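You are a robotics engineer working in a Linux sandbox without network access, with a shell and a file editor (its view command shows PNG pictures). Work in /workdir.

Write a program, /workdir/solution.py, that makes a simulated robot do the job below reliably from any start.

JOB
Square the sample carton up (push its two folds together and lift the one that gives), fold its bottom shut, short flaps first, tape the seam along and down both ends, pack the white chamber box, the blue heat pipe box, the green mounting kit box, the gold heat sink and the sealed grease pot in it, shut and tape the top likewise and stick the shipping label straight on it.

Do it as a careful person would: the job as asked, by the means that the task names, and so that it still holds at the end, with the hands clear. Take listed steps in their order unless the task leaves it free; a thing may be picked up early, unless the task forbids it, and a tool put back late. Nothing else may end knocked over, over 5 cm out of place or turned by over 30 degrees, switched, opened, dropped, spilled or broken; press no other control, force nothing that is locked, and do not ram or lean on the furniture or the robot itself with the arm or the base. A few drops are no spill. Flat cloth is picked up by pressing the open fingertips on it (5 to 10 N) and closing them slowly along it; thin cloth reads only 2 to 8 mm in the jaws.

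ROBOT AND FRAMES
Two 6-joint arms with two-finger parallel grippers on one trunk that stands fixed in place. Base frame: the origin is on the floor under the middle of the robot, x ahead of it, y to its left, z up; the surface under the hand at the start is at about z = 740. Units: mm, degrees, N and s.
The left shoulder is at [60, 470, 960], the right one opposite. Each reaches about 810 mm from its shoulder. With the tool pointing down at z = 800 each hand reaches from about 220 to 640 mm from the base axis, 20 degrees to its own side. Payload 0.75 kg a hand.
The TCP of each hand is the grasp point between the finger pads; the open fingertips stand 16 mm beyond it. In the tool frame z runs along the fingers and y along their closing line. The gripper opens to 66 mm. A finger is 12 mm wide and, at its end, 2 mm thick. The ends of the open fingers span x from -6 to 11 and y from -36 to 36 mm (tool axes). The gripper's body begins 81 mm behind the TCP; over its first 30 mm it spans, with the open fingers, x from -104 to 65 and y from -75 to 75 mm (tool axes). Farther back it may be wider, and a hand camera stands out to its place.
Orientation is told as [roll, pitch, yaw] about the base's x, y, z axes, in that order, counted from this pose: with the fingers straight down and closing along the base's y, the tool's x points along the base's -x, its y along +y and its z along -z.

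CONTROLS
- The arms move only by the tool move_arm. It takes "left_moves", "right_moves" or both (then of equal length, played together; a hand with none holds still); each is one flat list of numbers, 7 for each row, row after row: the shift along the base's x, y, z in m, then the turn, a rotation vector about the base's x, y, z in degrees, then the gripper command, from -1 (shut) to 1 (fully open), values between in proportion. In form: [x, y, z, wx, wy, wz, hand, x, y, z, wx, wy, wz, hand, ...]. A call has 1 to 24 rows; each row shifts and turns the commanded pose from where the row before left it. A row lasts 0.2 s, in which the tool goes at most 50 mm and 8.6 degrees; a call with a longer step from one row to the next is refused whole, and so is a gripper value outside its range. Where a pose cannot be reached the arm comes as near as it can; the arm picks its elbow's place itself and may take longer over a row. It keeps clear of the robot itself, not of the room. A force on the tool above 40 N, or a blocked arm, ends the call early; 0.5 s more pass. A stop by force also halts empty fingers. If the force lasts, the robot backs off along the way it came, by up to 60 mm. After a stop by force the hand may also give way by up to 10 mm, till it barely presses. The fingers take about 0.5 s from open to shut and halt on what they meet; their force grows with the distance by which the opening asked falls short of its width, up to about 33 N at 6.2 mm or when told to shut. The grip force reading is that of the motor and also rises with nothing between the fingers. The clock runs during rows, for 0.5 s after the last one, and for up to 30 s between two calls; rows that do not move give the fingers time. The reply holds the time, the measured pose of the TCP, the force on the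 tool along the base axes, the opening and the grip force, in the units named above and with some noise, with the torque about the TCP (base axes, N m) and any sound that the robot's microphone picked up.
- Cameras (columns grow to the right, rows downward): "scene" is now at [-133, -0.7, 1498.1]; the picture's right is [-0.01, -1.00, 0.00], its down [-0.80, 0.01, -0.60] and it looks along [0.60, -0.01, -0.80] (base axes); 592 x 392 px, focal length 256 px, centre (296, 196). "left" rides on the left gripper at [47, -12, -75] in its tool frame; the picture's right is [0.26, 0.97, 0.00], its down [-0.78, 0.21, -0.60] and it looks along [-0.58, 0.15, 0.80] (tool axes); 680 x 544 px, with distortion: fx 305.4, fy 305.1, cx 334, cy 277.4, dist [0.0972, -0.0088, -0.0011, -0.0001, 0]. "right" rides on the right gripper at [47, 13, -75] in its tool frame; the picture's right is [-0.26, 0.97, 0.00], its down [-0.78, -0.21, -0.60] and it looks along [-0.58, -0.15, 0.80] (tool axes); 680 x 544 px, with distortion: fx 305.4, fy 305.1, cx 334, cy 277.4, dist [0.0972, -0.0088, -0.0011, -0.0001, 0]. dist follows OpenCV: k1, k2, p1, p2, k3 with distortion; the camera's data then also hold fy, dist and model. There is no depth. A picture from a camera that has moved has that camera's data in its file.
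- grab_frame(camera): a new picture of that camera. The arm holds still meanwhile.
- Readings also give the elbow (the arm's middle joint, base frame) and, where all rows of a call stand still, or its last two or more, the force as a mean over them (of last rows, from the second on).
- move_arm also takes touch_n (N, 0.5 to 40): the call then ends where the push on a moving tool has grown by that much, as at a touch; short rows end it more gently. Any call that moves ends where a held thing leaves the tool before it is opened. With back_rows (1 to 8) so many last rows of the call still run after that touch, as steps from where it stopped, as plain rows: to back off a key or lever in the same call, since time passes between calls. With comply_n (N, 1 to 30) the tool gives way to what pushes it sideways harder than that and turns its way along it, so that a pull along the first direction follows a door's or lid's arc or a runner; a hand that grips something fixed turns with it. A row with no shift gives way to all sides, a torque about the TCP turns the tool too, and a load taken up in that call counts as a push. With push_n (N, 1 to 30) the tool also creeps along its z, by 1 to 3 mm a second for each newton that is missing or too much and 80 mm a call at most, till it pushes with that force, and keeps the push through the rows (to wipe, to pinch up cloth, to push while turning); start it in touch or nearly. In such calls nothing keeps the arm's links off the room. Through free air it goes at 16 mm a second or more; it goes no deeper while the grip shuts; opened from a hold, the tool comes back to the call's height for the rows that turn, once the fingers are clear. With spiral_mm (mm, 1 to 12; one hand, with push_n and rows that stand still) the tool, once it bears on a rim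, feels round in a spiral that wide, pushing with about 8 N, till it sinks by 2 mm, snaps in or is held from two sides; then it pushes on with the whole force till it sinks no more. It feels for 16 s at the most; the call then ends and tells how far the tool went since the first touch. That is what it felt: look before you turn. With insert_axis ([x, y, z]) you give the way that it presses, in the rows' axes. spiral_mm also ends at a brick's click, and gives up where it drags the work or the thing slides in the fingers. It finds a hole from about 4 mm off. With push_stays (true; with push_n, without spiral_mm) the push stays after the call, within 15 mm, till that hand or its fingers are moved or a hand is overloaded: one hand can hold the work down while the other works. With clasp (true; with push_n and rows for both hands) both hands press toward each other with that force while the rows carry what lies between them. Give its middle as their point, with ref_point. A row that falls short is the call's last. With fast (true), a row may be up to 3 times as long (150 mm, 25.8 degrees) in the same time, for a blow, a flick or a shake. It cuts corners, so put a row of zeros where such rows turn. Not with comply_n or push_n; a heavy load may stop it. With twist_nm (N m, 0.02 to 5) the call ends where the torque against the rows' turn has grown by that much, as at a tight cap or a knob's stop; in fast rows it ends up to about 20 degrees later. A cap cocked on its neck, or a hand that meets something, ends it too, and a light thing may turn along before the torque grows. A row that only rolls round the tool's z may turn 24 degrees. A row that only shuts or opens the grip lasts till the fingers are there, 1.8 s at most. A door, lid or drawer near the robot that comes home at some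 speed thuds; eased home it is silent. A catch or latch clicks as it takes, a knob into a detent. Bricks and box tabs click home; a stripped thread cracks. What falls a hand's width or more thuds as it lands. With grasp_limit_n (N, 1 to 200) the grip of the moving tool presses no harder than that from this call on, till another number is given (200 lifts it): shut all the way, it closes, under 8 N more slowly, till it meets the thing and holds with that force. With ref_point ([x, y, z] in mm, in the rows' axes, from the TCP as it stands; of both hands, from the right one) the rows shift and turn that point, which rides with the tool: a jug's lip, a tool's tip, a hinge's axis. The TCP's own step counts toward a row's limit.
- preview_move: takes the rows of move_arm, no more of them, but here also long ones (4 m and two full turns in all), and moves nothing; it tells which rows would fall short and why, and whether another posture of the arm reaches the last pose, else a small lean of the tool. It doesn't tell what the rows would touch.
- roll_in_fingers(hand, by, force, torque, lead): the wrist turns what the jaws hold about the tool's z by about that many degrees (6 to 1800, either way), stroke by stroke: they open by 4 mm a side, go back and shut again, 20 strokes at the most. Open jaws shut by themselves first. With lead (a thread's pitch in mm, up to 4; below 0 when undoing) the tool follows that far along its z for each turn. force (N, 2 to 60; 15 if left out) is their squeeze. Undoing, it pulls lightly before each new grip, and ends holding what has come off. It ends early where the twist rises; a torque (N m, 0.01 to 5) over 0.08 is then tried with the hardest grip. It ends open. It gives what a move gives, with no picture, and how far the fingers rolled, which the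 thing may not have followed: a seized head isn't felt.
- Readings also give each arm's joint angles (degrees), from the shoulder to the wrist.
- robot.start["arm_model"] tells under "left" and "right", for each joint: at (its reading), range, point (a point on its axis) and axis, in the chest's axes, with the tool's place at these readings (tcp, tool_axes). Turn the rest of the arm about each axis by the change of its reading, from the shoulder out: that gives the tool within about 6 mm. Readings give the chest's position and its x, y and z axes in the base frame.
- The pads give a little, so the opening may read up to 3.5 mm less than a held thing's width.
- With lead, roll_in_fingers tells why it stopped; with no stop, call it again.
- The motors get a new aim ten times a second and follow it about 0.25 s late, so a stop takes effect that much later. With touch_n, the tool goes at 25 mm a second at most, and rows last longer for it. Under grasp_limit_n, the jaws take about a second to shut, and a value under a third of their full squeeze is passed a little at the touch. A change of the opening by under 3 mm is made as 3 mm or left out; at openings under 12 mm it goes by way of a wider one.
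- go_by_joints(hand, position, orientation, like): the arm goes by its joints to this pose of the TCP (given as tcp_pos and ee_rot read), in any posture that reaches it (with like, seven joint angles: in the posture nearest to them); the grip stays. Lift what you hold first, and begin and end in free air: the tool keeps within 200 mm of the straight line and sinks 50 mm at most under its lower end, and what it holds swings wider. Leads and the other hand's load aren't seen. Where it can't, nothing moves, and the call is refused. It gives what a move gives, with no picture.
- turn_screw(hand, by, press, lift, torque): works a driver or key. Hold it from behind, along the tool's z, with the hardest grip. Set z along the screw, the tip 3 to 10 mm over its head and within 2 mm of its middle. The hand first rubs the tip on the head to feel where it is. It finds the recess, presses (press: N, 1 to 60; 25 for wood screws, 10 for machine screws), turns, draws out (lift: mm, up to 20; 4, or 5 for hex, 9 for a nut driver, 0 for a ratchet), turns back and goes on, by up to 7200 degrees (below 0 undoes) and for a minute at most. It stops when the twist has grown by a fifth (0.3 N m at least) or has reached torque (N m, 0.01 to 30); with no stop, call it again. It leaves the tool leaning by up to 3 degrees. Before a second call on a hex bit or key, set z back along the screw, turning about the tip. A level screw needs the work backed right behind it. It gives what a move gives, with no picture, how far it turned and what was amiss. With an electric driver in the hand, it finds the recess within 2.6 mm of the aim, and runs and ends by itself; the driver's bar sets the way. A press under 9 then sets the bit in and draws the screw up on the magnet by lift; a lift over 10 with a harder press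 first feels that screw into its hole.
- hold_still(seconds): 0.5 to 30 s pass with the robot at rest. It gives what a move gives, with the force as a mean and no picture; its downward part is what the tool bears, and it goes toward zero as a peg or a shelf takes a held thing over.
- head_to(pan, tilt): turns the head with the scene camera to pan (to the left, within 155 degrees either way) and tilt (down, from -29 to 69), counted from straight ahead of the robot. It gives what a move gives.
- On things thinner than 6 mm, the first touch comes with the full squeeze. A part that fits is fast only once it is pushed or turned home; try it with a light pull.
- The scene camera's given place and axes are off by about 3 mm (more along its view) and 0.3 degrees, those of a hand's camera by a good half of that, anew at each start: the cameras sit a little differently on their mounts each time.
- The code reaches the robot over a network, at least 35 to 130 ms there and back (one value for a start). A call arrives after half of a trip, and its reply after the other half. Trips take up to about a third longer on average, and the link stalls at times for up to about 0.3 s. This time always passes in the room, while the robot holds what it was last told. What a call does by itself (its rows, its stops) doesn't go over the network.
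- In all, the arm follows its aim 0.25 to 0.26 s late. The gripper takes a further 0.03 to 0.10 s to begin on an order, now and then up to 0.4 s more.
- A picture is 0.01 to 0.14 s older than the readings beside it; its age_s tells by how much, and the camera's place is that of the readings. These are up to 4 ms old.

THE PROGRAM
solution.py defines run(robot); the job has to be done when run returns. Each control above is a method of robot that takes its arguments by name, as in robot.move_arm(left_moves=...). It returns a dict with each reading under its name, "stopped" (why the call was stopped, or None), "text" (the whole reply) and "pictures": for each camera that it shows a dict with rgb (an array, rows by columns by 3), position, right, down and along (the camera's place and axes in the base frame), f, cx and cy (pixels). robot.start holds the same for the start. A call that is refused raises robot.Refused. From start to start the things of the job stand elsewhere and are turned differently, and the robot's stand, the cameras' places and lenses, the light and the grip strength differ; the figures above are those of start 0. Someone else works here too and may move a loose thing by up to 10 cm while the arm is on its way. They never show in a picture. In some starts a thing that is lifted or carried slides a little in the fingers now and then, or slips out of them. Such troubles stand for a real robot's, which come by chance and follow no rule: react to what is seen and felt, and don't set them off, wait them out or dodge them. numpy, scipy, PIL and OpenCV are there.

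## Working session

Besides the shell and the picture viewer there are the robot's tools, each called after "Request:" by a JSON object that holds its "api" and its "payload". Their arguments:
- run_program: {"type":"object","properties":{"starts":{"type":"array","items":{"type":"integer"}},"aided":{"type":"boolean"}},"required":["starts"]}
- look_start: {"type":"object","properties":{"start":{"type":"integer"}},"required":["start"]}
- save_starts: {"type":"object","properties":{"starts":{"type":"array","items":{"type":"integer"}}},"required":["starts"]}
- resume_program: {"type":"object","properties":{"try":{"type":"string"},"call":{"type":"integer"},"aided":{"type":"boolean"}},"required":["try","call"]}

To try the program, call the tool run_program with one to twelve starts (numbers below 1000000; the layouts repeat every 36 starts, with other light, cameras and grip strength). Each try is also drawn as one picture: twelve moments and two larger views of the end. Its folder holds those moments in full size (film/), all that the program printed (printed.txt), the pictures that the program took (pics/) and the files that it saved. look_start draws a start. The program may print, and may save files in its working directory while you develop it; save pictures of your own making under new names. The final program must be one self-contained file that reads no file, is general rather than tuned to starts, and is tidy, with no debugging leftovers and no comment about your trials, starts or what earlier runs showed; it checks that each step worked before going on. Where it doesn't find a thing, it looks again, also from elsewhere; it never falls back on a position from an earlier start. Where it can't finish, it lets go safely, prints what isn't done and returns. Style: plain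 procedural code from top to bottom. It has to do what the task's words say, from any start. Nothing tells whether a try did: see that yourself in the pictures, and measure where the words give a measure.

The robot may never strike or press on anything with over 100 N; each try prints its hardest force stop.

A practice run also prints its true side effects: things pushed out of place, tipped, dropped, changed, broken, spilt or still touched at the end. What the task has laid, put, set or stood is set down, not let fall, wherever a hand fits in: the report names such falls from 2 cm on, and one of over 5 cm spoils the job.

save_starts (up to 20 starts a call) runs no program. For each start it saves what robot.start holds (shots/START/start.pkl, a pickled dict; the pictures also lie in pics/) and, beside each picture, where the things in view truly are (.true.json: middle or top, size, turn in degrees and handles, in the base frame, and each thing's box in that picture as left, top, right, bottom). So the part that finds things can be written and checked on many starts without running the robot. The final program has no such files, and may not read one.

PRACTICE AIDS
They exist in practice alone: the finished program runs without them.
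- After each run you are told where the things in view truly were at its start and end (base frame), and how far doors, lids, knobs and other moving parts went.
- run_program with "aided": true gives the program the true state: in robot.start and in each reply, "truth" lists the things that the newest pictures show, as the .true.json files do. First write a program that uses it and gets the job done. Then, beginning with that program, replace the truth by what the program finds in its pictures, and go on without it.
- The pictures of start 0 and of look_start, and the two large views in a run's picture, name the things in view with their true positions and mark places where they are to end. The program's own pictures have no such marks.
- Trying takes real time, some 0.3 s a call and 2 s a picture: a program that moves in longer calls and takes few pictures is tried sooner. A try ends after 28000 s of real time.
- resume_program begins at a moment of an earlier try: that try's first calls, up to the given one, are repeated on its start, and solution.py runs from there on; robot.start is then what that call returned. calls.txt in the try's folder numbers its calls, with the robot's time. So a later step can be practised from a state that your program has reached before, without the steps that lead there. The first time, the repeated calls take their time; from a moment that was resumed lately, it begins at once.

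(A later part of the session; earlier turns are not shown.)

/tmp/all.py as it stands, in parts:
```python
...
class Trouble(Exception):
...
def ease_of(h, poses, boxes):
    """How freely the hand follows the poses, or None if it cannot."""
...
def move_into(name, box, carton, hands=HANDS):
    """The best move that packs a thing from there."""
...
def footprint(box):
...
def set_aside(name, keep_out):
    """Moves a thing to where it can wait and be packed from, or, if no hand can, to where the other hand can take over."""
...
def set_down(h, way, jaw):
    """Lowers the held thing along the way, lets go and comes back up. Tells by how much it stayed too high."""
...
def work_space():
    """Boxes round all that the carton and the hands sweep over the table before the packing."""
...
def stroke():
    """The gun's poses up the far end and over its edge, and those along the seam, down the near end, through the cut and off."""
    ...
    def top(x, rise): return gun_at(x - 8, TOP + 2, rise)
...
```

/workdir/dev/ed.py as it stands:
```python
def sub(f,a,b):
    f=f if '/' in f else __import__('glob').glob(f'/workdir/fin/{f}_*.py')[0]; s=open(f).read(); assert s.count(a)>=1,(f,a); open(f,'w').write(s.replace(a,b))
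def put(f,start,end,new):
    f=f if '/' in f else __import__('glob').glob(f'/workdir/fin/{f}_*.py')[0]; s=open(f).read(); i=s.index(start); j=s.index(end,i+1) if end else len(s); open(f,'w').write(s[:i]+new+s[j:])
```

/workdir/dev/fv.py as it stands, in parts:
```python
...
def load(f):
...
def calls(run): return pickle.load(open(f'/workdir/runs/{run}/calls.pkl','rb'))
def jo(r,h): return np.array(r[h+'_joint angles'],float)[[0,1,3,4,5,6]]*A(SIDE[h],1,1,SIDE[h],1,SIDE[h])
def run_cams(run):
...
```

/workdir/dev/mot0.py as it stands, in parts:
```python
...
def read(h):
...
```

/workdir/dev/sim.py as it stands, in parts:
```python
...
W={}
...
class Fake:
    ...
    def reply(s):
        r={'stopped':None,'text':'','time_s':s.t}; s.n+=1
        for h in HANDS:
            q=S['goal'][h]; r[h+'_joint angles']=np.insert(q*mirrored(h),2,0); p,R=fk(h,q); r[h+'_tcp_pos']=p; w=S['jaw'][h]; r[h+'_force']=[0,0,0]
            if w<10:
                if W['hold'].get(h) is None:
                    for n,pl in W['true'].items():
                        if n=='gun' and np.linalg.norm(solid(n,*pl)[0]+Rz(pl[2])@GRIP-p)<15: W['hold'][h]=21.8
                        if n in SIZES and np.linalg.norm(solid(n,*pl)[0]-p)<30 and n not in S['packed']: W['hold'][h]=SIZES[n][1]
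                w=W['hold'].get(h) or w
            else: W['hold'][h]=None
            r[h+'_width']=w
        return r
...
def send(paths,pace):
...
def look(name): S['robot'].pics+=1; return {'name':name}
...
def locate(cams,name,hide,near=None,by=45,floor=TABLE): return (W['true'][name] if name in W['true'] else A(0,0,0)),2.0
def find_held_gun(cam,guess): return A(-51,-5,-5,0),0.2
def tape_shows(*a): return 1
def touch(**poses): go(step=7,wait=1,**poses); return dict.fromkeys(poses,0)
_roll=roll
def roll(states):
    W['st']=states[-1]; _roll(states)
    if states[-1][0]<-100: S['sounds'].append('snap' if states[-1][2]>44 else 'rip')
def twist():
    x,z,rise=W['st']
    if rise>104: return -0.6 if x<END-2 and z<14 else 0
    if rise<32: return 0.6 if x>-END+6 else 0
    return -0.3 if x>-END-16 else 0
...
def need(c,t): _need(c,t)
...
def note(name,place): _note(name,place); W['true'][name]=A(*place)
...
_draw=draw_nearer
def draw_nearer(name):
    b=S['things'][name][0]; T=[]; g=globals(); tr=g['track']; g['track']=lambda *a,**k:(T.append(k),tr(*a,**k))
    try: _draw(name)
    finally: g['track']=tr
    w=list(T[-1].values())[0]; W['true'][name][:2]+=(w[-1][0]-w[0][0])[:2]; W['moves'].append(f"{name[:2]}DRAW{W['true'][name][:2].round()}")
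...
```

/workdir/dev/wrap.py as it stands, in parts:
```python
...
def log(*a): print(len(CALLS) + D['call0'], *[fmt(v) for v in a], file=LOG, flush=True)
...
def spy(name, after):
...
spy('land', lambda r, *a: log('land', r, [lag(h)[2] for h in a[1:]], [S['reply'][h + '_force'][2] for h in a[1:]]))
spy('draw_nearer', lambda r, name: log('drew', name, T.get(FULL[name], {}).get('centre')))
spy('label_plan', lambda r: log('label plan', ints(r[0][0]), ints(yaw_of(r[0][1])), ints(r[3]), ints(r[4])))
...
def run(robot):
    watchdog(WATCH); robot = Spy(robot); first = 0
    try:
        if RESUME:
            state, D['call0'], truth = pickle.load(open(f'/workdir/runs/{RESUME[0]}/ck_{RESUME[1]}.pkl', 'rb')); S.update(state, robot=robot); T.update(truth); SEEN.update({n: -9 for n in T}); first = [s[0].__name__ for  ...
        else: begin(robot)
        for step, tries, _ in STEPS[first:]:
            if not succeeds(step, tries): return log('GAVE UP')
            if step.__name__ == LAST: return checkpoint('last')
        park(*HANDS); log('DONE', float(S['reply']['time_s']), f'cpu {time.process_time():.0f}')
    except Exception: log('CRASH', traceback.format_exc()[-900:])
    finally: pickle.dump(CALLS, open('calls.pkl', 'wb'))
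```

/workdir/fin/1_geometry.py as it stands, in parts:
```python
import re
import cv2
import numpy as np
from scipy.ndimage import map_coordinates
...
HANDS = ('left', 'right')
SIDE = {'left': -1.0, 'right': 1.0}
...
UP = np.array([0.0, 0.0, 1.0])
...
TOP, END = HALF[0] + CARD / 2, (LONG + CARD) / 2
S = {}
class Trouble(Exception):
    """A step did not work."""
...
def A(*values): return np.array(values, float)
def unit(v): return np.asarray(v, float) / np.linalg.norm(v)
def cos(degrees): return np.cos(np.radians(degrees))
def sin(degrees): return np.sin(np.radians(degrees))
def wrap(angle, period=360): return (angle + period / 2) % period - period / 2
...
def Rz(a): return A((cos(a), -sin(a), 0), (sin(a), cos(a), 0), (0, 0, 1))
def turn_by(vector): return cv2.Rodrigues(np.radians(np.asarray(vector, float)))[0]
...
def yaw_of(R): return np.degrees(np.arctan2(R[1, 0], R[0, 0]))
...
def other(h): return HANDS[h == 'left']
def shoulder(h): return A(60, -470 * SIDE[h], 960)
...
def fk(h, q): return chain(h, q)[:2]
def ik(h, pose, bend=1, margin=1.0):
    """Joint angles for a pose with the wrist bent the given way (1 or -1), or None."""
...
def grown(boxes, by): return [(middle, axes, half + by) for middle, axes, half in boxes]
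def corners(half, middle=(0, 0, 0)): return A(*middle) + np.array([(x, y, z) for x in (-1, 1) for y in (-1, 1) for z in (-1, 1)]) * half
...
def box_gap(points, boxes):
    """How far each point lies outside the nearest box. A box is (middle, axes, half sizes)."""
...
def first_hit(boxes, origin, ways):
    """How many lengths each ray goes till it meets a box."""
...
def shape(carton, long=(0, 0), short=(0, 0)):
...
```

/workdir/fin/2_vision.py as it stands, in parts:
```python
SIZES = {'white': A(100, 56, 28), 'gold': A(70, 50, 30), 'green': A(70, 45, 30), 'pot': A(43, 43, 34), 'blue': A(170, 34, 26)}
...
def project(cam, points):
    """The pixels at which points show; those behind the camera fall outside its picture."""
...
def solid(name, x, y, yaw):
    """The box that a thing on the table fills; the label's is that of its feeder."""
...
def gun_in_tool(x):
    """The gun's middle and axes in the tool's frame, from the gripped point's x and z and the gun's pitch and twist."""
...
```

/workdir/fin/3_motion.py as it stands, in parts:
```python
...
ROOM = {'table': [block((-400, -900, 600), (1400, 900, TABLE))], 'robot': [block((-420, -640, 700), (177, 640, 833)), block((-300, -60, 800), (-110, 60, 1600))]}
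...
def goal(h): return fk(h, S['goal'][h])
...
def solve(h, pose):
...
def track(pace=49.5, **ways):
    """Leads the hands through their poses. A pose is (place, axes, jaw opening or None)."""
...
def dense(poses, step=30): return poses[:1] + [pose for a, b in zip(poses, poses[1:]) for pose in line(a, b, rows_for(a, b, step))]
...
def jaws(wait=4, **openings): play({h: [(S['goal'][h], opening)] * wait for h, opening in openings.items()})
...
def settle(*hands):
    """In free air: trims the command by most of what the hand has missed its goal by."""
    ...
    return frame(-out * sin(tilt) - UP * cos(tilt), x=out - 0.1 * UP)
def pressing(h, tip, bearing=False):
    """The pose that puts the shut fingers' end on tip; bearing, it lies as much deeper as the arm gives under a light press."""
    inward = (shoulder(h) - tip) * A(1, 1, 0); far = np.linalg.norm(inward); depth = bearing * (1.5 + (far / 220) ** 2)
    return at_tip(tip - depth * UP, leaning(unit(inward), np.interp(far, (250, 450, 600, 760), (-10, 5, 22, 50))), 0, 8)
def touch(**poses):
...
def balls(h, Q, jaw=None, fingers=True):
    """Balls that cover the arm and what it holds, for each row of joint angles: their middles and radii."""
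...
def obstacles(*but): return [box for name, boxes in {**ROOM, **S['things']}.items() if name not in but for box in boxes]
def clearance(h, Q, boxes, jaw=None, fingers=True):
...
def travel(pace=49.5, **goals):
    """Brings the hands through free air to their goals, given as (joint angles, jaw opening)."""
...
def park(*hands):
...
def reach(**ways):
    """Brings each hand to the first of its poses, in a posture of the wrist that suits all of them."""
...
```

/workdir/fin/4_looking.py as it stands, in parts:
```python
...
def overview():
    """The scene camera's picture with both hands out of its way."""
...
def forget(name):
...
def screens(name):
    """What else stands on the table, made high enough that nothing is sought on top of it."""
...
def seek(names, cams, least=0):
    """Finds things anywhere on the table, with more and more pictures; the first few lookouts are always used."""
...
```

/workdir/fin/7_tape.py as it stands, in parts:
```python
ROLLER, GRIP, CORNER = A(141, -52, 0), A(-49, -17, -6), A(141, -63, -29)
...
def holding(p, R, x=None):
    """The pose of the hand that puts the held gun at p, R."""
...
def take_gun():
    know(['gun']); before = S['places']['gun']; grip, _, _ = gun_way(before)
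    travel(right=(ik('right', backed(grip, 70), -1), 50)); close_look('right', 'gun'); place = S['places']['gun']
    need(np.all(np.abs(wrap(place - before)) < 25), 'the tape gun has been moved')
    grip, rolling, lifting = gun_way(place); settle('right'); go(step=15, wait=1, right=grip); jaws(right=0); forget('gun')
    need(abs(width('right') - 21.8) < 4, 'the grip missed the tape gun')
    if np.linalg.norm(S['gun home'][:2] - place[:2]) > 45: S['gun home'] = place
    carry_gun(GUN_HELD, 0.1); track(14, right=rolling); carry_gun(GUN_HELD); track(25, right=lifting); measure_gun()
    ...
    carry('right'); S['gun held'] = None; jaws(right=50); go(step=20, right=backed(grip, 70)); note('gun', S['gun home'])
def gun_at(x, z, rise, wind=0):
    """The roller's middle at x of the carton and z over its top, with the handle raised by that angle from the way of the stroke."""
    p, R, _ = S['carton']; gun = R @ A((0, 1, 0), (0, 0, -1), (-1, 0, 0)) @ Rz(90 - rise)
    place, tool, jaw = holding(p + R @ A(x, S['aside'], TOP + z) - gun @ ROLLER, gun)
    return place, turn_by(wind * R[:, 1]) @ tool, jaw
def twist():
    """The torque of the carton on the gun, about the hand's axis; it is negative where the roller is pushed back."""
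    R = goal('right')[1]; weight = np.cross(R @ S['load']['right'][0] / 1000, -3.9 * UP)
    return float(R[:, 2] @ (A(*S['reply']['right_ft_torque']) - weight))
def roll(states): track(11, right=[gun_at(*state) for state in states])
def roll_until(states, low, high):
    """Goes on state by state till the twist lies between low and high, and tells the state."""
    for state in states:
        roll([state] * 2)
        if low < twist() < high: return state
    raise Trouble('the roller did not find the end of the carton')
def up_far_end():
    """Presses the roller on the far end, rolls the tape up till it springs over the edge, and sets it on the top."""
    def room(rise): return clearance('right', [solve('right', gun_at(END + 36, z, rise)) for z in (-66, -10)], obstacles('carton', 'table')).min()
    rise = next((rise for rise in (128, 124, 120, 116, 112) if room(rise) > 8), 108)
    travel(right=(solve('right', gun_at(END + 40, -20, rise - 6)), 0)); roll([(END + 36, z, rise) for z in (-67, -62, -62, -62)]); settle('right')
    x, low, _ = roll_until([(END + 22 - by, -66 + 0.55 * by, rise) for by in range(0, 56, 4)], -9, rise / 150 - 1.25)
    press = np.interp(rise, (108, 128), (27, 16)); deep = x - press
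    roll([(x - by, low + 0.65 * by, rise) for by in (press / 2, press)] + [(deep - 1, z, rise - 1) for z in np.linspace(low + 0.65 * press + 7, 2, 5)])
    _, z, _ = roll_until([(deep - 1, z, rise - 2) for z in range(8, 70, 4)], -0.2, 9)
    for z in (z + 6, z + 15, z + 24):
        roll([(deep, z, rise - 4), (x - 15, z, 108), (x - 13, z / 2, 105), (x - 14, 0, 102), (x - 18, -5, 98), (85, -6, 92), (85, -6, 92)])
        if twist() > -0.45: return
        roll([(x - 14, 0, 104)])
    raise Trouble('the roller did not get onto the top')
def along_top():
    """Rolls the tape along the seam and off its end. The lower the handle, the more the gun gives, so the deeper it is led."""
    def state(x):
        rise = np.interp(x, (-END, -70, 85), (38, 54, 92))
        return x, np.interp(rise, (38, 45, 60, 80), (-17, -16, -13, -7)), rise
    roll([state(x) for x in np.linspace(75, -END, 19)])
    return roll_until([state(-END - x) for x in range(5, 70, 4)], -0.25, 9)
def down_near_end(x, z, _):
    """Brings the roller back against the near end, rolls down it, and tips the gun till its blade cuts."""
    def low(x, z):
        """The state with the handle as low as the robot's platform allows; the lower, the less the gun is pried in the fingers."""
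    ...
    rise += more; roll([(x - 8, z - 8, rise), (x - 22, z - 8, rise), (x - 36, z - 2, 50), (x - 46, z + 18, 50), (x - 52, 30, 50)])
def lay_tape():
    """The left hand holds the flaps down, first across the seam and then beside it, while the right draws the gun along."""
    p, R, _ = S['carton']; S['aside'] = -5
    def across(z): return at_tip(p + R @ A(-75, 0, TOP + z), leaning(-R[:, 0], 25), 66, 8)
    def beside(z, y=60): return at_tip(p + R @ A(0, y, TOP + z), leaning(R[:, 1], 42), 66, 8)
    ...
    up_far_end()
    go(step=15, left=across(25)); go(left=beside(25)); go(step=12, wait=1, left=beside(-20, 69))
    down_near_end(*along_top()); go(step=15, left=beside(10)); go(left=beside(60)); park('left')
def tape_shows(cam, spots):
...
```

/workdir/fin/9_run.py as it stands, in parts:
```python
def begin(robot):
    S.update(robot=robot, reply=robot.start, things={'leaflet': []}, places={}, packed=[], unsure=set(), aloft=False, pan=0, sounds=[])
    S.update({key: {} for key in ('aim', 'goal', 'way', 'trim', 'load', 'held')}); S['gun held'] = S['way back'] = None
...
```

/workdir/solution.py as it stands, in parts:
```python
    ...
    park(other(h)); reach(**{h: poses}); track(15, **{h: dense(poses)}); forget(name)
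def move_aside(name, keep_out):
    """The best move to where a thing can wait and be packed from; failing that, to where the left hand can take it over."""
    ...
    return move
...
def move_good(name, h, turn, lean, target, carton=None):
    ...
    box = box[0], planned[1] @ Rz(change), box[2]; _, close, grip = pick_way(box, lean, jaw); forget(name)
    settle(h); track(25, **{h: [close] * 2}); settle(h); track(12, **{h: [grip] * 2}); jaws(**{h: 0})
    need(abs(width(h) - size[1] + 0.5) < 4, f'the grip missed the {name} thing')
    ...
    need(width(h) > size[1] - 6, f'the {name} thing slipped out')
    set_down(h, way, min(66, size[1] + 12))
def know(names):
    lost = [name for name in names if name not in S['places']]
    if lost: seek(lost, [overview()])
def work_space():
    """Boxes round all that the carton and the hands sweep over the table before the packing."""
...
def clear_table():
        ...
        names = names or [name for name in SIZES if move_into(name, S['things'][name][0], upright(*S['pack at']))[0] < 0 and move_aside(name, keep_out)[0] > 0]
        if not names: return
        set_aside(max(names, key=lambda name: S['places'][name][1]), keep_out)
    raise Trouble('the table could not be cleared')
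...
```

```bash
cd /workdir; grep -E "tape \[|laid" runs/034_start13/log.txt | cut -c1-200; cat > dev/t19.py <<'E'
exec(open('/workdir/dev/fv.py').read())
"""near wall search: twist (weight taken off) and lag along the seam per step"""
for pat in sys.argv[1:]:
  for run in sorted(glob.glob(f'/workdir/runs/{pat}'),key=lambda s:int(s.split('t')[-1])):
    C=calls(run.split('/')[-1]); out=[]
    for i,(name,kw,r,st,who) in enumerate(C):
        if name!='move_arm' or not (who.startswith('roll<roll_until<down') or who.startswith('roll<down') and C[i+1][4].startswith('roll<roll_until<down')): continue
        p,R=fk('right',st['goal']['right']); m=gun_in_tool(st['gun held'])[0]; tw=R[:,2]@(A(*r['right_ft_torque'])-np.cross(R@m/1000,-3.9*UP))
        l=st['carton'][1][:,0]@(fk('right',jo(r,'right')+st['offset']['right'])[0]-p)
        out.append(('| ' if who.startswith('roll<down') else '')+f'{tw*100:.0f}/{l:.0f}')
    if out: print(run[-11:].strip('/'),*out)
E
python3 dev/t19.py '033_start*' '034_start*'
```

```text
193 laid rrrrrrrrr 24
206 tape [43 43 43 43 43 43 43 42 42 41 41 43 3 1 0 41 36 3] [the far end the near end]
266 laid rsrrrrrrrrr 24
279 tape [43 43 43 43 43 43 43 42 42 42 42 44 3 1 0 41 38 36] [the far end]
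033_start1 | 4/1 9/2 28/-1 39/-4 48/-7 | 8/1 20/-1 39/-4 44/-6
033_start2 | 8/1 10/1 14/-0 19/-1 37/-4 47/-6
033_start5 | 9/1 5/-0 18/-1 36/-4 50/-7 | 7/3 20/0 28/-2 37/-4 42/-5 | 10/2 10/2 8/2 27/-1 35/-3 48/-6
033_start6 | 17/1 28/-3 39/-6 50/-8 | 14/0 13/2 33/-1 37/-5 46/-7
033_start8 | 9/2 22/-1 39/-3 38/-5 46/-8
033_start9 | 10/2 6/3 24/0 36/-3 49/-5
033_start22 | 24/3 10/0 19/-2 31/-4 45/-7
033_start24 | 6/1 14/0 26/-4 39/-5 49/-7 | 12/4 20/-0 36/-4 39/-5 53/-7 | 7/3 14/1 32/-2 43/-5
034_start0 | 10/1 35/-4 46/-7
034_start1 | 8/2 12/2 27/-0 41/-3
034_start9 | 13/2 21/-1 27/-4 43/-7 | 5/3 29/1 46/-2
034_start13 | 11/1 10/4 25/0 34/-2 35/-4 40/-6 44/-6 | 9/1 18/1 31/-3 34/-5 36/-7 38/-7 44/-7
034_start22 | 18/2 11/0 28/-3 38/-5 50/-8 | 13/1 24/2 26/-1 31/-5 57/-6
034_start26 | 6/-1 31/-4 43/-7 | 21/2 46/-4
```

```bash
cd /workdir; python3 - <<'E'
exec(open('dev/ed.py').read())
put('7','def gun_at(','def lay_tape','''def gun_at(x, z, rise, wind=0):
    """The hand that puts the roller at x of the carton and z over its top, with the handle raised by rise from the way of the stroke.

    With wind the hand turns on by that angle, so that the gun, which gives in the fingers, presses its roller like a spring."""
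    p, R, _ = S['carton']; gun = R @ A((0, 1, 0), (0, 0, -1), (-1, 0, 0)) @ Rz(90 - rise)
    place, tool, jaw = holding(p + R @ A(x, S['aside'], TOP + z) - gun @ ROLLER, gun)
    return place, turn_by(wind * R[:, 1]) @ tool, jaw
def wind_for(rise):
    """The wind that presses the roller on an end of the carton with about 5 N; the weaker the grip, the more it takes."""
    torque = 0.28 * abs(cos(rise + 10)) + 1.06 * sin(rise + 10)
    return 500 * torque / S['squeeze'] - 4
def twist():
    """The torque of the carton on the gun, about the hand's axis; it is negative where the roller is pushed back."""
    R = goal('right')[1]; weight = np.cross(R @ S['load']['right'][0] / 1000, -3.9 * UP)
    return float(R[:, 2] @ (A(*S['reply']['right_ft_torque']) - weight))
def roll(states): track(11, right=[gun_at(*state) for state in states])
def roll_until(states, low, high):
    """Goes on state by state till the twist lies between low and high, and tells the roller's x and z."""
    for state in states:
        roll([state] * 2)
        if low < twist() < high: return state[:2]
    raise Trouble('the roller did not find the end of the carton')
def up_far_end():
    """Presses the roller on the far end, rolls the tape up till it springs over the edge, and sets it on the top."""
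    def room(rise): return clearance('right', [solve('right', gun_at(END + 36, z, rise)) for z in (-66, -10)], obstacles('carton', 'table')).min()
    rise = next((rise for rise in (128, 124, 120, 116, 112) if room(rise) > 8), 108); wind = wind_for(rise); slack = wind_for(128) - 8
    travel(right=(solve('right', gun_at(END + 40, -20, rise - 6)), 0)); roll([(END + 36, z, rise) for z in (-67, -62, -62, -62)]); settle('right')
    x, low = roll_until([(END + 22 - by, -64 + 0.55 * by, rise) for by in range(0, 56, 4)], -9, -0.3)
    roll([(x, low - 0.3 * wind, rise, wind / 2)] + [(x, z, rise, wind) for z in np.linspace(low - 0.6 * wind, -10, 7)])
    _, z = roll_until([(x, z, rise, wind) for z in range(-5, 60, 4)], -0.25, 9)
    for z in (z + 6, z + 15, z + 24):
        landing = [(x - 6, z + 6, rise - 4), (x - 13, z + 12, 110), (x - 13, z / 2 + 6, 105), (x - 14, 0, 102), (x - 18, -5, 98), (85, -6, 92), (85, -6, 92)]
        roll([(*state, by) for state, by in zip(landing, [wind] + [slack] * 6)])
        if twist() > -0.45: return slack
        roll([(x - 14, 0, 104)])
    raise Trouble('the roller did not get onto the top')
def along_top(slack):
    """Rolls the tape along the seam and off its end. The lower the handle, the more the gun gives, so the deeper it is led."""
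    def state(x):
        rise = np.interp(x, (-END, -70, 85), (38, 54, 92))
        return x, np.interp(rise, (38, 45, 60, 80), (-16, -15, -13, -7)), rise, 0.6 * slack
    roll([state(x) for x in np.linspace(75, -END, 19)])
    return roll_until([state(-END - x) for x in range(5, 70, 4)], -0.25, 9)
def down_near_end(x, z):
    """Brings the roller back against the near end, rolls down it, and tips the gun till its blade cuts."""
    def lowest(x, z):
        """The least rise that the robot's platform allows; the lower the handle, the less the gun is pried in the fingers."""
        return next(rise for rise in range(15, 60) if gun_at(x, z, rise)[0][2] > 924)
    def pressed(z, rise): return x, z, rise, 3 - wind_for(rise)
    S['aside'] += 12; roll([(x, z, 28), (x, z + 2, lowest(x, z + 2))])
    x, z = roll_until([(x + by, z + 2 + 0.6 * by, lowest(x + by, z + 2 + 0.6 * by)) for by in range(6, 60, 4)], 0.33, 9)
    heights = z - 0.3 * wind_for(25) - A(0, 7, 14, 21, 28, 35, 43, 43); roll([pressed(z, lowest(x, z)) for z in heights])
    z = heights[-1]; first = lowest(x, z)
    for rise in range(first + 6, 76, 6):
        z -= 1.2; roll([pressed(z, rise)] * 2)
        if S['sounds'][-1:] == ['snap']: break
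    roll([(x - 10, z - 8, rise), (x - 24, z - 8, rise), (x - 38, z - 2, 50), (x - 48, z + 18, 50), (x - 54, 30, 50)])
''')
sub('7','    up_far_end()\n','    slack = up_far_end()\n')
sub('7','along_top())','along_top(slack))')
sub('7',"    if np.linalg.norm(S['gun home']","    S['squeeze'] = np.clip(S['reply']['right_finger_force'], 18, 33)\n    if np.linalg.norm(S['gun home']")
E
sed -n '/^def solid/,/^def find_leaflet/p' fin/2_vision.py | cut -c1-260 | head -120; grep -n "^def " fin/2_vision.py | cut -c1-100
```

```text
def solid(name, x, y, yaw):
    """The box that a thing on the table fills; the label's is that of its feeder."""
    R = Rz(yaw)
    if name == 'gun': return A(x, y, TABLE + 29), R, A(154, 62, 29)
    if name == 'label': return A(x, y, TABLE + 38) + R @ A(0, 26, 0), R, A(60, 59, 38)
    return A(x, y, TABLE + SIZES[name][2] / 2), R, SIZES[name] / 2
def looks_of(name):
    """The height at which a thing is matched, and its convex parts that stand out: colour, points from there, weight."""
    if name == 'label': return 75, [('light', corners(A(38, 57, 0)), 1), ('shade', corners(A(60, 59, 37), (0, 26, -38)), 0.4)]
    if name == 'stuck label': return 0, [('bright', corners(A(38, 57, 0)), 1)]
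    if name == 'gun':
        roll = np.vstack([ring(33, 8, z, 54) for z in (-23, 25)])
        return 29, [('red', corners(A(64, 9.5, 14), (-89, -17, 0)), 1), ('red', ring(33, 8, 27, 35), 0.6), ('warm', roll, 0.5)]
    size = SIZES[name]
    if name == 'pot': return size[2], [('bright', corners(A(15.5, 9.5, 0)), 1), ('rim', ring(0, 0, 0, 21.5), 0.5)]
    if name == 'white': return size[2], [('bright', corners(size * A(0.5, 0.5, 0)), 1)]
    return size[2], [(name, corners(size / 2, (0, 0, -size[2] / 2)), 1)]
def evidence(view, colour, cell, blur):
    """A map whose sum over a shape is the length of the shape's outline that bounds a patch of that colour."""
    r, g, b = view.transpose(2, 0, 1); light = view.max(2); square = np.ones((2 * int(1 + blur / cell) + 1,) * 2)
    shares = {'blue': b - np.maximum(r, g), 'green': g - np.maximum(r, b), 'gold': np.minimum(r, 1.5 * g) - 1.6 * b, 'red': r - 1.25 * np.maximum(g, b), 'warm': r - 1.2 * b}
    if colour in shares:
        field, soft, least = np.clip(shares[colour] / (light + 0.1) / 0.25, 0, 1), 0.25, 0.1
        if colour in SIZES: field = cv2.morphologyEx(field, cv2.MORPH_CLOSE, np.ones((2 * int(4 / cell) + 1,) * 2))
    elif colour in ('bright', 'rim'): field, soft, least = np.log(view.min(2) + 0.08), 0.05, 0.2
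    else: field, soft, least = np.log(view.min(2) + 0.5) * (1 if colour == 'light' else -1), 0.12, 0
    known = cv2.erode((cv2.medianBlur(light, 3) > least).astype(np.uint8), square)
    slope = np.array(np.gradient(cv2.GaussianBlur(field, (0, 0), blur / cell))) * 2.5 * blur / cell
    slope *= known / np.sqrt((slope ** 2).sum(0) + soft ** 2)
    return np.hypot(*slope) if colour == 'rim' else -np.gradient(slope[0], axis=0) - np.gradient(slope[1], axis=1)
def scores(cam, name, box, cell, yaws, hide, floor):
    """What share of a thing's outline one picture shows, for each yaw and each place in the box."""
    height, parts = looks_of(name); z = floor + height; eye = cam['p'] - A(box[0] + box[1], box[2] + box[3], 2 * z) / 2
    def seen(points, yaw): return (eye + (points @ Rz(yaw).T - eye) * eye[2] / (eye[2] - points[:, 2:]))[:, :2]
    if eye[2] < 45: return 0
    n = int((max(np.abs(seen(points, yaw)).max() for _, points, _ in parts for yaw in yaws) + 14) / cell)
    size = level_grid(z, box, cell).shape; wide = (box[0] - n * cell, box[0] + (size[0] + n - 0.5) * cell, box[2] - n * cell, box[2] + (size[1] + n - 0.5) * cell)
    view = top_view(cam, balanced(cam), z, wide, cell); coarse = level_grid(z, wide, 3 * cell)
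    hidden = (first_hit([*hide, *cam['blind']], cam['p'], coarse.reshape(-1, 3) - cam['p']) < 1).reshape(coarse.shape[:2])
    view[np.kron(hidden, np.ones((3, 3), bool))[:len(view), :view.shape[1]]] = 0
    if not view.any(): return 0
    blur = max(cell, 0.55 * np.linalg.norm(eye) / cam['lens'][0, 0], 1.2)
    maps = {colour: evidence(view, colour, cell, blur).astype(np.float32) for colour, _, _ in parts}; result = []
    for yaw in yaws:
        score = total = 0
        for colour, points, weight in parts:
            hull = cv2.convexHull((seen(points, yaw)[:, ::-1] / cell + n).astype(np.float32)); length = cv2.arcLength(hull, True)
            fine = np.zeros((4 * (2 * n + 1),) * 2, np.float32); hull = np.round((hull * 4 + 1.5) * 16).astype(np.int32)
            if colour == 'rim': cv2.polylines(fine, [hull], True, 1, shift=4); fine *= 16 * length / fine.sum()
            else: cv2.fillConvexPoly(fine, hull, 1, shift=4)
            mask = cv2.resize(fine, (2 * n + 1,) * 2, interpolation=cv2.INTER_AREA)
            score = score + weight * cv2.matchTemplate(maps[colour], mask, cv2.TM_CCORR); total += weight * length
        result.append(score / total)
    return np.array(result)
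def locate(cams, name, hide, near=None, by=45, floor=TABLE):
    """(x, y, yaw) of a thing, anywhere on the table or close to near, and how much of it the pictures show together."""
    yaws = {'gun': np.arange(0, 360, 8), 'label': np.arange(-200, -9, 8), 'blue': np.arange(0, 180, 8)}.get(name, np.arange(0, 180, 12))
    box = AREA if near is None else (near[0] - by, near[0] + by, near[1] - by, near[1] + by)
    for cell, by in ((3 if name in ('pot', 'white') else 4, 20), (2, 5), (1, 0)):
        score = np.zeros((1, 1, 1)) + sum(np.maximum(scores(cam, name, box, cell, yaws, hide, floor) - 0.2, 0) for cam in cams) / 0.8
        k, i, j = np.unravel_index(score.argmax(), score.shape); x, y, yaw = box[0] + i * cell, box[2] + j * cell, yaws[k]
        box = (x - by, x + by + 0.5, y - by, y + by + 0.5)
        if cell == 2: yaws = yaw + np.arange(-7, 8)
        elif name not in SIZES: yaws = yaw + np.arange(-12, 13, 3)
    return A(x, y, yaw), float(score.max())
def gun_in_tool(x):
    """The gun's middle and axes in the tool's frame, from the gripped point's x and z and the gun's pitch and twist."""
    R = Rx(180) @ Ry(x[2]) @ Rz(x[3])
    return -R @ A(x[0], -17, x[1]), R
def find_held_gun(cam, guess):
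    """Fits gun_in_tool so that handle and roll fill their red and orange in the hand's picture. Also tells the mean miss."""
    r, g, b = cv2.GaussianBlur(cam['rgb'], (0, 0), 1.5).transpose(2, 0, 1); rows, columns = np.indices(r.shape)
    tail = (rows > 350) & (columns > 290) & (columns < 450); head = (rows < 340) & (columns < 400)
    def patch(mask):
        if not mask.any(): return mask
        _, labels, stats, _ = cv2.connectedComponentsWithStats(cv2.morphologyEx((mask & (r > 0.55 * np.median(r[mask]))).astype(np.uint8), cv2.MORPH_OPEN, np.ones((9, 9))))
        return labels == 1 + np.append(stats[1:, cv2.CC_STAT_AREA], 0).argmax()
    def border(mask, beside): return mask & (cv2.dilate(beside.astype(np.uint8), np.ones((7, 7))) > 0) & (rows % 3 == 0) & (columns % 3 == 0)
    red, orange = patch(tail & (r > 2.2 * np.maximum(g, b) + 12)), patch(head & (r > 3 * b + 15) & (g > 0.42 * r))
    groups = (border(red, ~red), border(orange, ~orange), border(~red & (rows > 400), red) | border(~orange & (rows > 170), orange))
    if min(mask.sum() for mask in groups) < 10: return A(*guess), 99.0
    eye, axes = cam['mount']; depths = np.geomspace(25, 260, 110)[:, None, None]
    samples = [eye + depths * rays(dict(cam, R=axes), np.argwhere(mask)[:, ::-1]) for mask in groups]
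    def gaps(points, x):
        middle, R = gun_in_tool(x); p = (points - middle) @ R
        handle = box_gap(p, [(A(-89.5, -17, 0), np.eye(3), A(60.5, 6.5, 12))]) - 4
        roll = np.maximum(np.hypot(p[..., 0] - 33, p[..., 1] - 8) - 54, np.abs(p[..., 2] - 1) - 24)
        return handle.min(0), roll.min(0)
    def miss(x):
        wrong = np.concatenate([gaps(samples[0], x)[0], gaps(samples[1], x)[1], -np.minimum(*gaps(samples[2], x))])
        return np.concatenate([np.maximum(wrong + 0.3, 0), (x - guess) / A(6, 0.7, 6, 1)])
    fit = least_squares(miss, guess, loss='soft_l1', f_scale=0.5, max_nfev=30)
    return fit.x, float(np.minimum(fit.fun[:-4], 5).mean())
3:def camera_of(picture):
11:def project(cam, points):
17:def rays(cam, pixels):
21:def sample(image, pixels):
24:def level_grid(z, box, cell):
27:def top_view(cam, image, z, box, cell):
30:def balanced(cam):
37:def edge_marks(boards, gap):
45:def mark_points(boards, marks):
48:def outline(cam, boards, marks):
60:def card_edges(cam, pixels, normal, reach):
71:def fit_outline(scene, guess, spread, reaches, gap=14):
92:def search_outline(cam, boards, shifts):
98:def find_flat(cam):
111:def find_carton(cam, posture, near, angles, long, short):
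120:def find_leaflet(cam):
130:def find_table(cam):
137:def solid(name, x, y, yaw):
143:def looks_of(name):
154:def evidence(view, colour, cell, blur):
167:def scores(cam, name, box, cell, yaws, hide, floor):
191:def locate(cams, name, hide, near=None, by=45, floor=TABLE):
202:def gun_in_tool(x):
206:def find_held_gun(cam, guess):
```

```bash
cd /workdir; cat dev/fv.py | cut -c1-240; ls runs/034_start1/pics | sed -n '1,4p;40,46p'; sed -n '/^def first_hit/,/^def /p;/^def box_gap/,/^def /p' fin/1_geometry.py | cut -c1-200
```

```text
"""offline helpers for the final code"""
import json,glob,re,sys,pickle,time,os
for f in sorted(glob.glob('/workdir/fin/[1-9]_*.py')): exec(compile(open(f).read(),f,'exec'))
np.set_printoptions(suppress=True,linewidth=200,precision=1); cv2.setNumThreads(1)
def load(f):
    j=json.load(open(f[:-4]+'.json')); j['rgb']=cv2.imread(f)[:,:,::-1]; return camera_of(j)
def truth(st):
    return {t['name']:t for c in ('scene','left','right') for t in json.load(open(f'/workdir/shots/{st%36}/pics/000_{c}.true.json'))['things']}
def sheet(name,ims,cols):
    ims=[np.clip(i,0,255).astype(np.uint8) for i in ims]; h=max(i.shape[0] for i in ims); w=max(i.shape[1] for i in ims)
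    ims=[cv2.copyMakeBorder(i,0,h-i.shape[0],0,w-i.shape[1],0) for i in ims]
    while len(ims)%cols: ims.append(ims[0]*0)
    cv2.imwrite(f'/workdir/v/{name}.png',np.vstack([np.hstack(ims[i:i+cols]) for i in range(0,len(ims),cols)]))
def calls(run): return pickle.load(open(f'/workdir/runs/{run}/calls.pkl','rb'))
def jo(r,h): return np.array(r[h+'_joint angles'],float)[[0,1,3,4,5,6]]*A(SIDE[h],1,1,SIDE[h],1,SIDE[h])
def run_cams(run):
    fs=[f for f in sorted(glob.glob(f'/workdir/runs/{run}/pics/*.png')) if not f.split('/')[-1].startswith('000')]
    C=calls(run); out=[]; last=None; n=sum(c[0]=='grab_frame' for c in C); fs=fs[len(fs)-n:]
    for i,(name,kw,r,st,*_) in enumerate(C):
        if name!='grab_frame': last=r; continue
        f=fs[len(out)]; h=kw['camera']; raw=load(f); raw.update(name=h,file=f,truth={t['name']:t for t in r.get('truth',[])},reply=last,state=st); p,R=raw['p'],raw['R']; raw['told']=p,R
        if h!='scene' and last is not None:
            raw['q']=jo(last,h); t,T=fk(h,raw['q']); raw['mount']=(T.T@(p-t),T.T@R); t,T=fk(h,raw['q']+st['offset'][h]); p,R=t+T@raw['mount'][0],T@raw['mount'][1]
        fix=st['fix'][h]; out.append(dict(raw,p=p+R@fix[:3],R=R@turn_by(fix[3:])))
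    return out
def draw(cam,boards,sc=1,reach=3,im=None):
    im=cv2.resize(cam['rgb'][:,:,::-1],None,fx=sc,fy=sc) if im is None else im
    m,uv,n=outline(cam,boards,edge_marks(boards,8))
    if len(m):
        ok,s=card_edges(cam,uv,n,reach)
        for u,o in zip(uv,ok): cv2.circle(im,tuple(np.round((u+0.5)*sc-0.5).astype(int)),1,(0,255,0) if o else (0,0,255),-1)
    return im
000_left.json
000_left.png
000_right.json
000_right.png
066_right.png
070_right.json
070_right.png
074_left.json
074_left.png
091_left.json
091_left.png
def box_gap(points, boxes):
    """How far each point lies outside the nearest box. A box is (middle, axes, half sizes)."""
    middle, axes, half = (np.array(v) for v in zip(*boxes))
    d = np.abs((points.reshape(1, -1, 3) - middle[:, None]) @ axes) - half[:, None]
    return (np.linalg.norm(np.maximum(d, 0), axis=-1) + np.minimum(d.max(-1), 0)).min(0).reshape(points.shape[:-1])
def first_hit(boxes, origin, ways):
def first_hit(boxes, origin, ways):
    """How many lengths each ray goes till it meets a box."""
    middle, axes, half = (np.array(v) for v in zip(*boxes))
    start = np.einsum('bij,bi->bj', axes, origin - middle)[:, None]; way = ways @ axes; way[np.abs(way) < 1e-9] = 1e-9
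    one, two = (-half[:, None] - start) / way, (half[:, None] - start) / way
    enter, leave = np.minimum(one, two).max(2), np.maximum(one, two).min(2)
    return np.where((enter <= leave) & (enter > 0), enter, np.inf).min(0)
def carton_boards(angle, lower=0, long=(0, 0), short=(0, 0)):
```

```bash
cd /workdir; cat > dev/t20.py <<'E'
exec(open('/workdir/dev/fv.py').read())
"""scene camera alone: score of a good at its true place and at an empty place"""
FULL = {'white': 'white chamber box', 'blue': 'blue heat pipe box', 'green': 'green mounting kit box', 'gold': 'gold heat sink', 'pot': 'sealed grease pot'}
res={n:[] for n in FULL}; t0=time.time()
for run in sorted(glob.glob('/workdir/runs/03[034]_start*')):
    run=run.split('/')[-1]
    try: cams=[c for c in run_cams(run) if c['name']=='scene' and c['state']['carton'] is not None]
    except Exception as e: continue
    for cam in cams[1:5:3]:
        cam['blind']=grown(ROOM['robot'][:1],6); S['held']={h:np.zeros((0,4)) for h in HANDS}; S['jaw']={h:66 for h in HANDS}
        for h in HANDS:
            m,r=balls(h,jo(cam['reply'],h)); cam['blind']+=[(a,np.eye(3),np.full(3,0.9*b)) for a,b in zip(m[0],r)]
        T={n:cam['truth'][f] for n,f in FULL.items() if f in cam['truth']}; hide=grown(shape(cam['state']['carton']),3)
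        for n,t in T.items():
            pl=A(*t['centre'][:2],t['yaw']); box=solid(n,*pl); top=footprint(box)+box[2][2]*UP
            others=[(lambda b:(b[0],b[1],b[2]+A(3,3,14)))(solid(k,*v['centre'][:2],v['yaw'])) for k,v in T.items() if k!=n]
            vis=(first_hit(grown(hide+others+cam['blind'],8),cam['p'],top-cam['p'])>=1).mean()
            if vis<1: continue
            here=locate([cam],n,hide+others,pl,10)[1]; away=[]
            for d in ((70,40),(-30,80),(60,-70)):
                q=pl+A(*d,0); b=solid(n,*q)
                if box_gap(footprint(b),others+[box]).min()>5: away.append(locate([cam],n,hide+others,q,10)[1])
            res[n].append((here,max(away,default=0)))
    if time.time()-t0>200: break
for n,v in res.items():
    v=np.array(v); print(n,len(v),'here',np.percentile(v[:,0],(0,5,25,50)).round(2).tolist(),'empty',np.percentile(v[:,1],(50,90,100)).round(2).tolist())
print(time.time()-t0)
E
timeout 400 python3 dev/t20.py
```

```text
white 41 here [0.57, 0.8, 0.95, 0.96] empty [0.19, 0.29, 0.37]
blue 46 here [0.5, 0.53, 0.68, 0.76] empty [0.0, 0.2, 0.32]
green 48 here [0.38, 0.58, 0.78, 0.83] empty [0.0, 0.15, 0.33]
gold 52 here [0.28, 0.29, 0.52, 0.55] empty [0.0, 0.0, 0.0]
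pot 56 here [0.45, 0.5, 0.81, 0.84] empty [0.19, 0.58, 0.65]
88.9364218711853
```

```bash
cd /workdir; cat > dev/t21.py <<'E'
exec(open('/workdir/dev/fv.py').read())
state=pickle.load(open('/workdir/runs/034_start0/ck_pack.pkl','rb'))[0]; S.update(state)
for n in SIZES: forget(n)
note('blue',(222,278,91)); box=S['things']['blue'][0]; middle,_,half=box; h='left'
def way(shift): return [pressing(h, middle + share * shift + (half[2] + z) * UP, z == 0) for share, z in ((0, 60), (0, 12), (0, 0), (1, 0), (1, 12), (1, 60))]
P=way(A(40,40,0)); Q=np.array([ik(h,p,margin=4) for p in P]); print(Q)
for n,b in {**ROOM,**S['things']}.items():
    if b: print(n,clearance(h,Q,b,66,False))
print([box_gap(np.array(p + corners(A(20, jaw / 2 + 24, 0), (0, 0, -30)) @ R.T),ROOM['robot']).min() for p,R,jaw in P])
E
python3 dev/t21.py
```

```text
[[-49.8   5.5 130.5   0.   53.9  -0. ]
 [-49.8  13.6 132.4   0.   44.    0. ]
 [-49.8  16.3 132.6   0.   41.   -0. ]
 [-37.   16.4 132.4  -0.   41.   -0. ]
 [-37.   13.7 132.1  -0.   44.   -0. ]
 [-37.    5.6 130.3  -0.   53.9  -0. ]]
table [169.9 121.9 107.1 107.3 122.1 170.1]
robot [ 83.5  37.4  22.8  54.   63.1 100.5]
leaflet [378.2 357.1 351.6 293.9 300.4 323.5]
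carton [  7.7 -23.  -11.9  47.7  42.7  49.6]
label [604.1 596.7 595.2 628.8 630.3 637.3]
gun [596.6 587.7 585.7 632.1 634.  642.3]
blue [148.1 100.1  85.3  86.4 101.1 148.8]
[np.float64(47.04385495564165), np.float64(24.138709884058585), np.float64(24.138709884058585), np.float64(67.37060697204822), np.float64(67.37060697204822), np.float64(78.5403222712301)]
```

```bash
cd /workdir; python3 - <<'E'
exec(open('dev/ed.py').read())
sub('3','def pressing(h, tip, bearing=False):','def pressing(h, tip, bearing=False, spin=0):')
sub('3',"(-10, 5, 22, 50))), 0, 8)","(-10, 5, 22, 50))) @ Rz(spin), 0, 8)")
put('6','def draw_nearer','def move_aside','''def drawing_way(name):
    """The hand and its poses that slide a thing, under a fingertip, towards where the nearer arm works best."""
    middle, R, half = box = S['things'][name][0]; h = min(HANDS, key=lambda h: np.linalg.norm(middle - shoulder(h)))
    inward = unit(A(340, -400 * SIDE[h], middle[2]) - middle); others = obstacles('table', name); now = box_gap(footprint(box), others).min()
    shifts = sorted((far * Rz(turn) @ inward for far in (40, 60, 80, 100) for turn in range(-70, 71, 10)), key=lambda by: -by @ inward)
    shifts = [by for by in shifts if box_gap(footprint(box) + np.outer((0.3, 0.65, 1), by)[:, None], others).min() > min(15, now - 1)]
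    for along, spin, by in product((0, 0.7, -0.7), (0, 50, -50, 95, -95, 140, -140), shifts[:1] + shifts[2::4]):
        spot = middle + along * (half[0] - half[1]) * R[:, 0] + half[2] * UP
        poses = [pressing(h, spot + share * by + z * UP, z == 0, spin) for share, z in ((0, 60), (0, 12), (0, 0), (1, 0), (1, 12), (1, 60))]
        if (ease_of(h, poses, others) or 0) > 16: return h, poses
    raise Trouble(f'no hand can move the {name} thing')
def draw_nearer(name):
    h, poses = drawing_way(name)
    park(other(h)); reach(**{h: poses}); track(15, **{h: dense(poses)}); forget(name)
''')
sub('1','import re\n','import re\nfrom itertools import product\n')
sub('6',"track(12, **{h: [grip] * 2}); jaws(**{h: 0})","need(send({h: [(solve(h, grip), jaw)] * 2}, 7) is None, 'the fingers met something'); jaws(**{h: 0})")
sub('6',"    set_down(h, way, min(66, size[1] + 12))","    need(carton or not strayed(look('scene')), 'something on the table has been moved')\n    set_down(h, way, min(66, size[1] + 12))")
put('6','def know(','def work_space','''def strayed(scene):
    """Forgets the goods whose places the picture shows to be empty, and tells whether there were any. Each is doubted only once."""
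    gone = []
    for name in [name for name in SIZES if name in S['places'] and name not in S['doubted']]:
        box = S['things'][name][0]; top = footprint(box) + box[2][2] * UP; pixels = project(scene, top); hide = screens(name)
        if pixels.min() < 8 or np.any(pixels > A(*scene['rgb'].shape[1::-1]) - 8): continue
        if first_hit(grown(hide + scene['blind'], 8), scene['p'], top - scene['p']).min() < 1: continue
        if locate([scene], name, hide, S['places'][name], 12)[1] < {'white': 0.45, 'pot': 0.42, 'gold': 0.15}.get(name, 0.33): gone.append(name)
    for name in gone: forget(name); S['doubted'].add(name)
    return bool(gone)
def know(names):
    """Seeks those of the things whose places are not known."""
    if all(name in S['places'] for name in names): return
    scene = overview(); strayed(scene); seek([name for name in names if name not in S['places']], [scene])
''')
sub('6',"        if not names: return\n        set_aside(max(names, key=lambda name: S['places'][name][1]), keep_out)","        if names: set_aside(max(names, key=lambda name: S['places'][name][1]), keep_out)\n        elif not strayed(overview()): return")
sub('9',"unsure=set(),","unsure=set(), doubted=set(),")
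sub('/workdir/dev/wrap.py',"spy('draw_nearer'","spy('strayed', lambda r, *a: r and log('STRAYED', sorted(S['doubted'])))\nspy('draw_nearer'")
sub('/workdir/dev/wrap.py',"S.update(state, robot=robot)","S.update({'doubted': set()}); S.update(state, robot=robot)")
sub('/workdir/dev/sim.py',"def tape_shows(*a): return 1","def tape_shows(*a): return 1\ndef strayed(*a): return False")
sub('/workdir/dev/sim.py',"r[h+'_force']=[0,0,0]","r[h+'_force']=[0,0,0]; r[h+'_finger_force']=float(os.environ.get('FF',33))")
sub('/workdir/dev/sim.py',"x,z,rise=W['st']\n","x,z,rise=W['st'][:3]\n")
sub('/workdir/dev/sim.py',"if states[-1][0]<-100: S['sounds'].append('snap' if states[-1][2]>44 else 'rip')","if states[-1][0]<-100: S['sounds'].append('snap' if states[-1][2]>48 else 'rip')")
E
cat > dev/t22.py <<'E'
exec(open('/workdir/dev/fv.py').read())
"""coverage: one good anywhere, carton open at its packing place"""
state=pickle.load(open('/workdir/runs/034_start0/ck_pack.pkl','rb'))[0]; S.update(state); dice=np.random.default_rng(int(sys.argv[1])); t0=time.time(); n=0
while time.time()-t0<float(sys.argv[2]) and n<500:
    for k in SIZES: forget(k)
    name=dice.choice(list(SIZES)); pl=A(dice.uniform(195,330) if dice.random()<0.5 else dice.uniform(330,680),dice.uniform(-150,560),dice.uniform(0,180)); b=solid(name,*pl)
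    if box_gap(footprint(b),obstacles('table')).min()<10 or footprint(b)[:,1].max()>S['left edge'] or box_gap(footprint(b),work_space()[:1]).min()<-60: continue
    n+=1; note(name,pl); story=''
    for _ in range(4):
        if move_into(name,S['things'][name][0],S['carton'])[0]>=-5: story+='ok'; break
        m=move_aside(name,[])
        if m[0]>=-10: note(name,(*m[4][0][:2],yaw_of(m[4][1]))); story+='A'; continue
        try: h,P=drawing_way(name)
        except Trouble: story+='X'; break
        note(name,S['places'][name]+A(*(P[-1][0]-P[0][0])[:2],0)); story+='D'
    if story not in('ok','Aok','Dok'): print(name,pl.round(),story,S['places'][name].round(),flush=True)
print(n)
E
export OMP_NUM_THREADS=1 OPENBLAS_NUM_THREADS=1; (timeout 200 python3 dev/t22.py 1 100 > /tmp/a.txt 2>&1 & FF=23 timeout 200 python3 dev/sim.py 13,22,0,9 2>&1 | cut -c1-300; wait); cat /tmp/a.txt; python3 -c "
import pickle;s=pickle.load(open('runs/034_start0/ck_pack.pkl','rb'))[0];print(s['things']['leaflet'],s['left edge'])"
```

```text
13 t795 n356 p61 cpu10 poL0[335,470] grL-5[410,395] whDRAW[319. 366.] whL-5 goL10 grL5 poL10 blL0 lab(t10 p47/38) {'land:l-carton': -8, 'roll:r-robot': -10} 
22 t803 n365 p61 cpu8 goL5[335,445] grL0[335,545] whL0[435,370] whL-5 goL10 grL5 poL10 blL-25 lab(t-20 p24/20) {'land:l-carton': -8, 'roll:r-robot': -10} 
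0 t808 n360 p61 cpu9 whL0[460,395] blL0[360,270] whL-5 goL10 grDRAW[ 551. -125.] grR-15 poL15 blL-20 lab(t-60 p22/10) {'land:l-carton': -8, 'roll:r-robot': -10} 
9 t877 n389 p65 cpu16 goL0[335,370] whL0[460,370] grL30[290,50] grL0[285,270] whL-5 goL10 grL5 poL10 blDRAW[ 576. -153.] blR-15 lab(t-50 p29/10) {'land:l-carton': -8, 'roll:r-robot': -10} 
{'survey': 73, 'clear_table': 98, 'square_up': 56, 'stand_up': 19, 'fold_short': 19, 'steer': 17, 'fold_long': 18, 'tape_bottom': 128, 'turn_over': 28, 'fold_out': 18, 'pack': 147, 'shut_top': 42, 'tape_top': 128, 'stick_label': 85}
white [518.  84. 142.] X [518.  84. 142.]
green [605. -14. 144.] DDok [ 499. -173.  144.]
gold [551. 108. 137.] X [551. 108. 137.]
gold [621. -24. 113.] DDok [ 508. -178.  113.]
blue [556.  48. 128.] X [556.  48. 128.]
pot [543.  33.  22.] X [543.  33.  22.]
pot [512. -34. 132.] X [512. -34. 132.]
gold [582.  12.  84.] X [582.  12.  84.]
gold [594.  52.  17.] X [594.  52.  17.]
gold [614. -43. 112.] DDok [ 499. -196.  112.]
gold [219. 191.  89.] X [219. 191.  89.]
white [597. -37. 124.] DDok [ 488. -195.  124.]
white [569.  51.  41.] X [569.  51.  41.]
gold [520.  67. 162.] X [520.  67. 162.]
320
[(array([746.32306736,  55.60146069, 871.19295607]), array([[ 0.86982845, -0.10452846,  0.48215378],
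       [ 0.09142265,  0.9945219 ,  0.0506764 ],
       [-0.48480962,  0.        ,  0.87461971]]), array([  6., 214., 154.]))] 482.0
```

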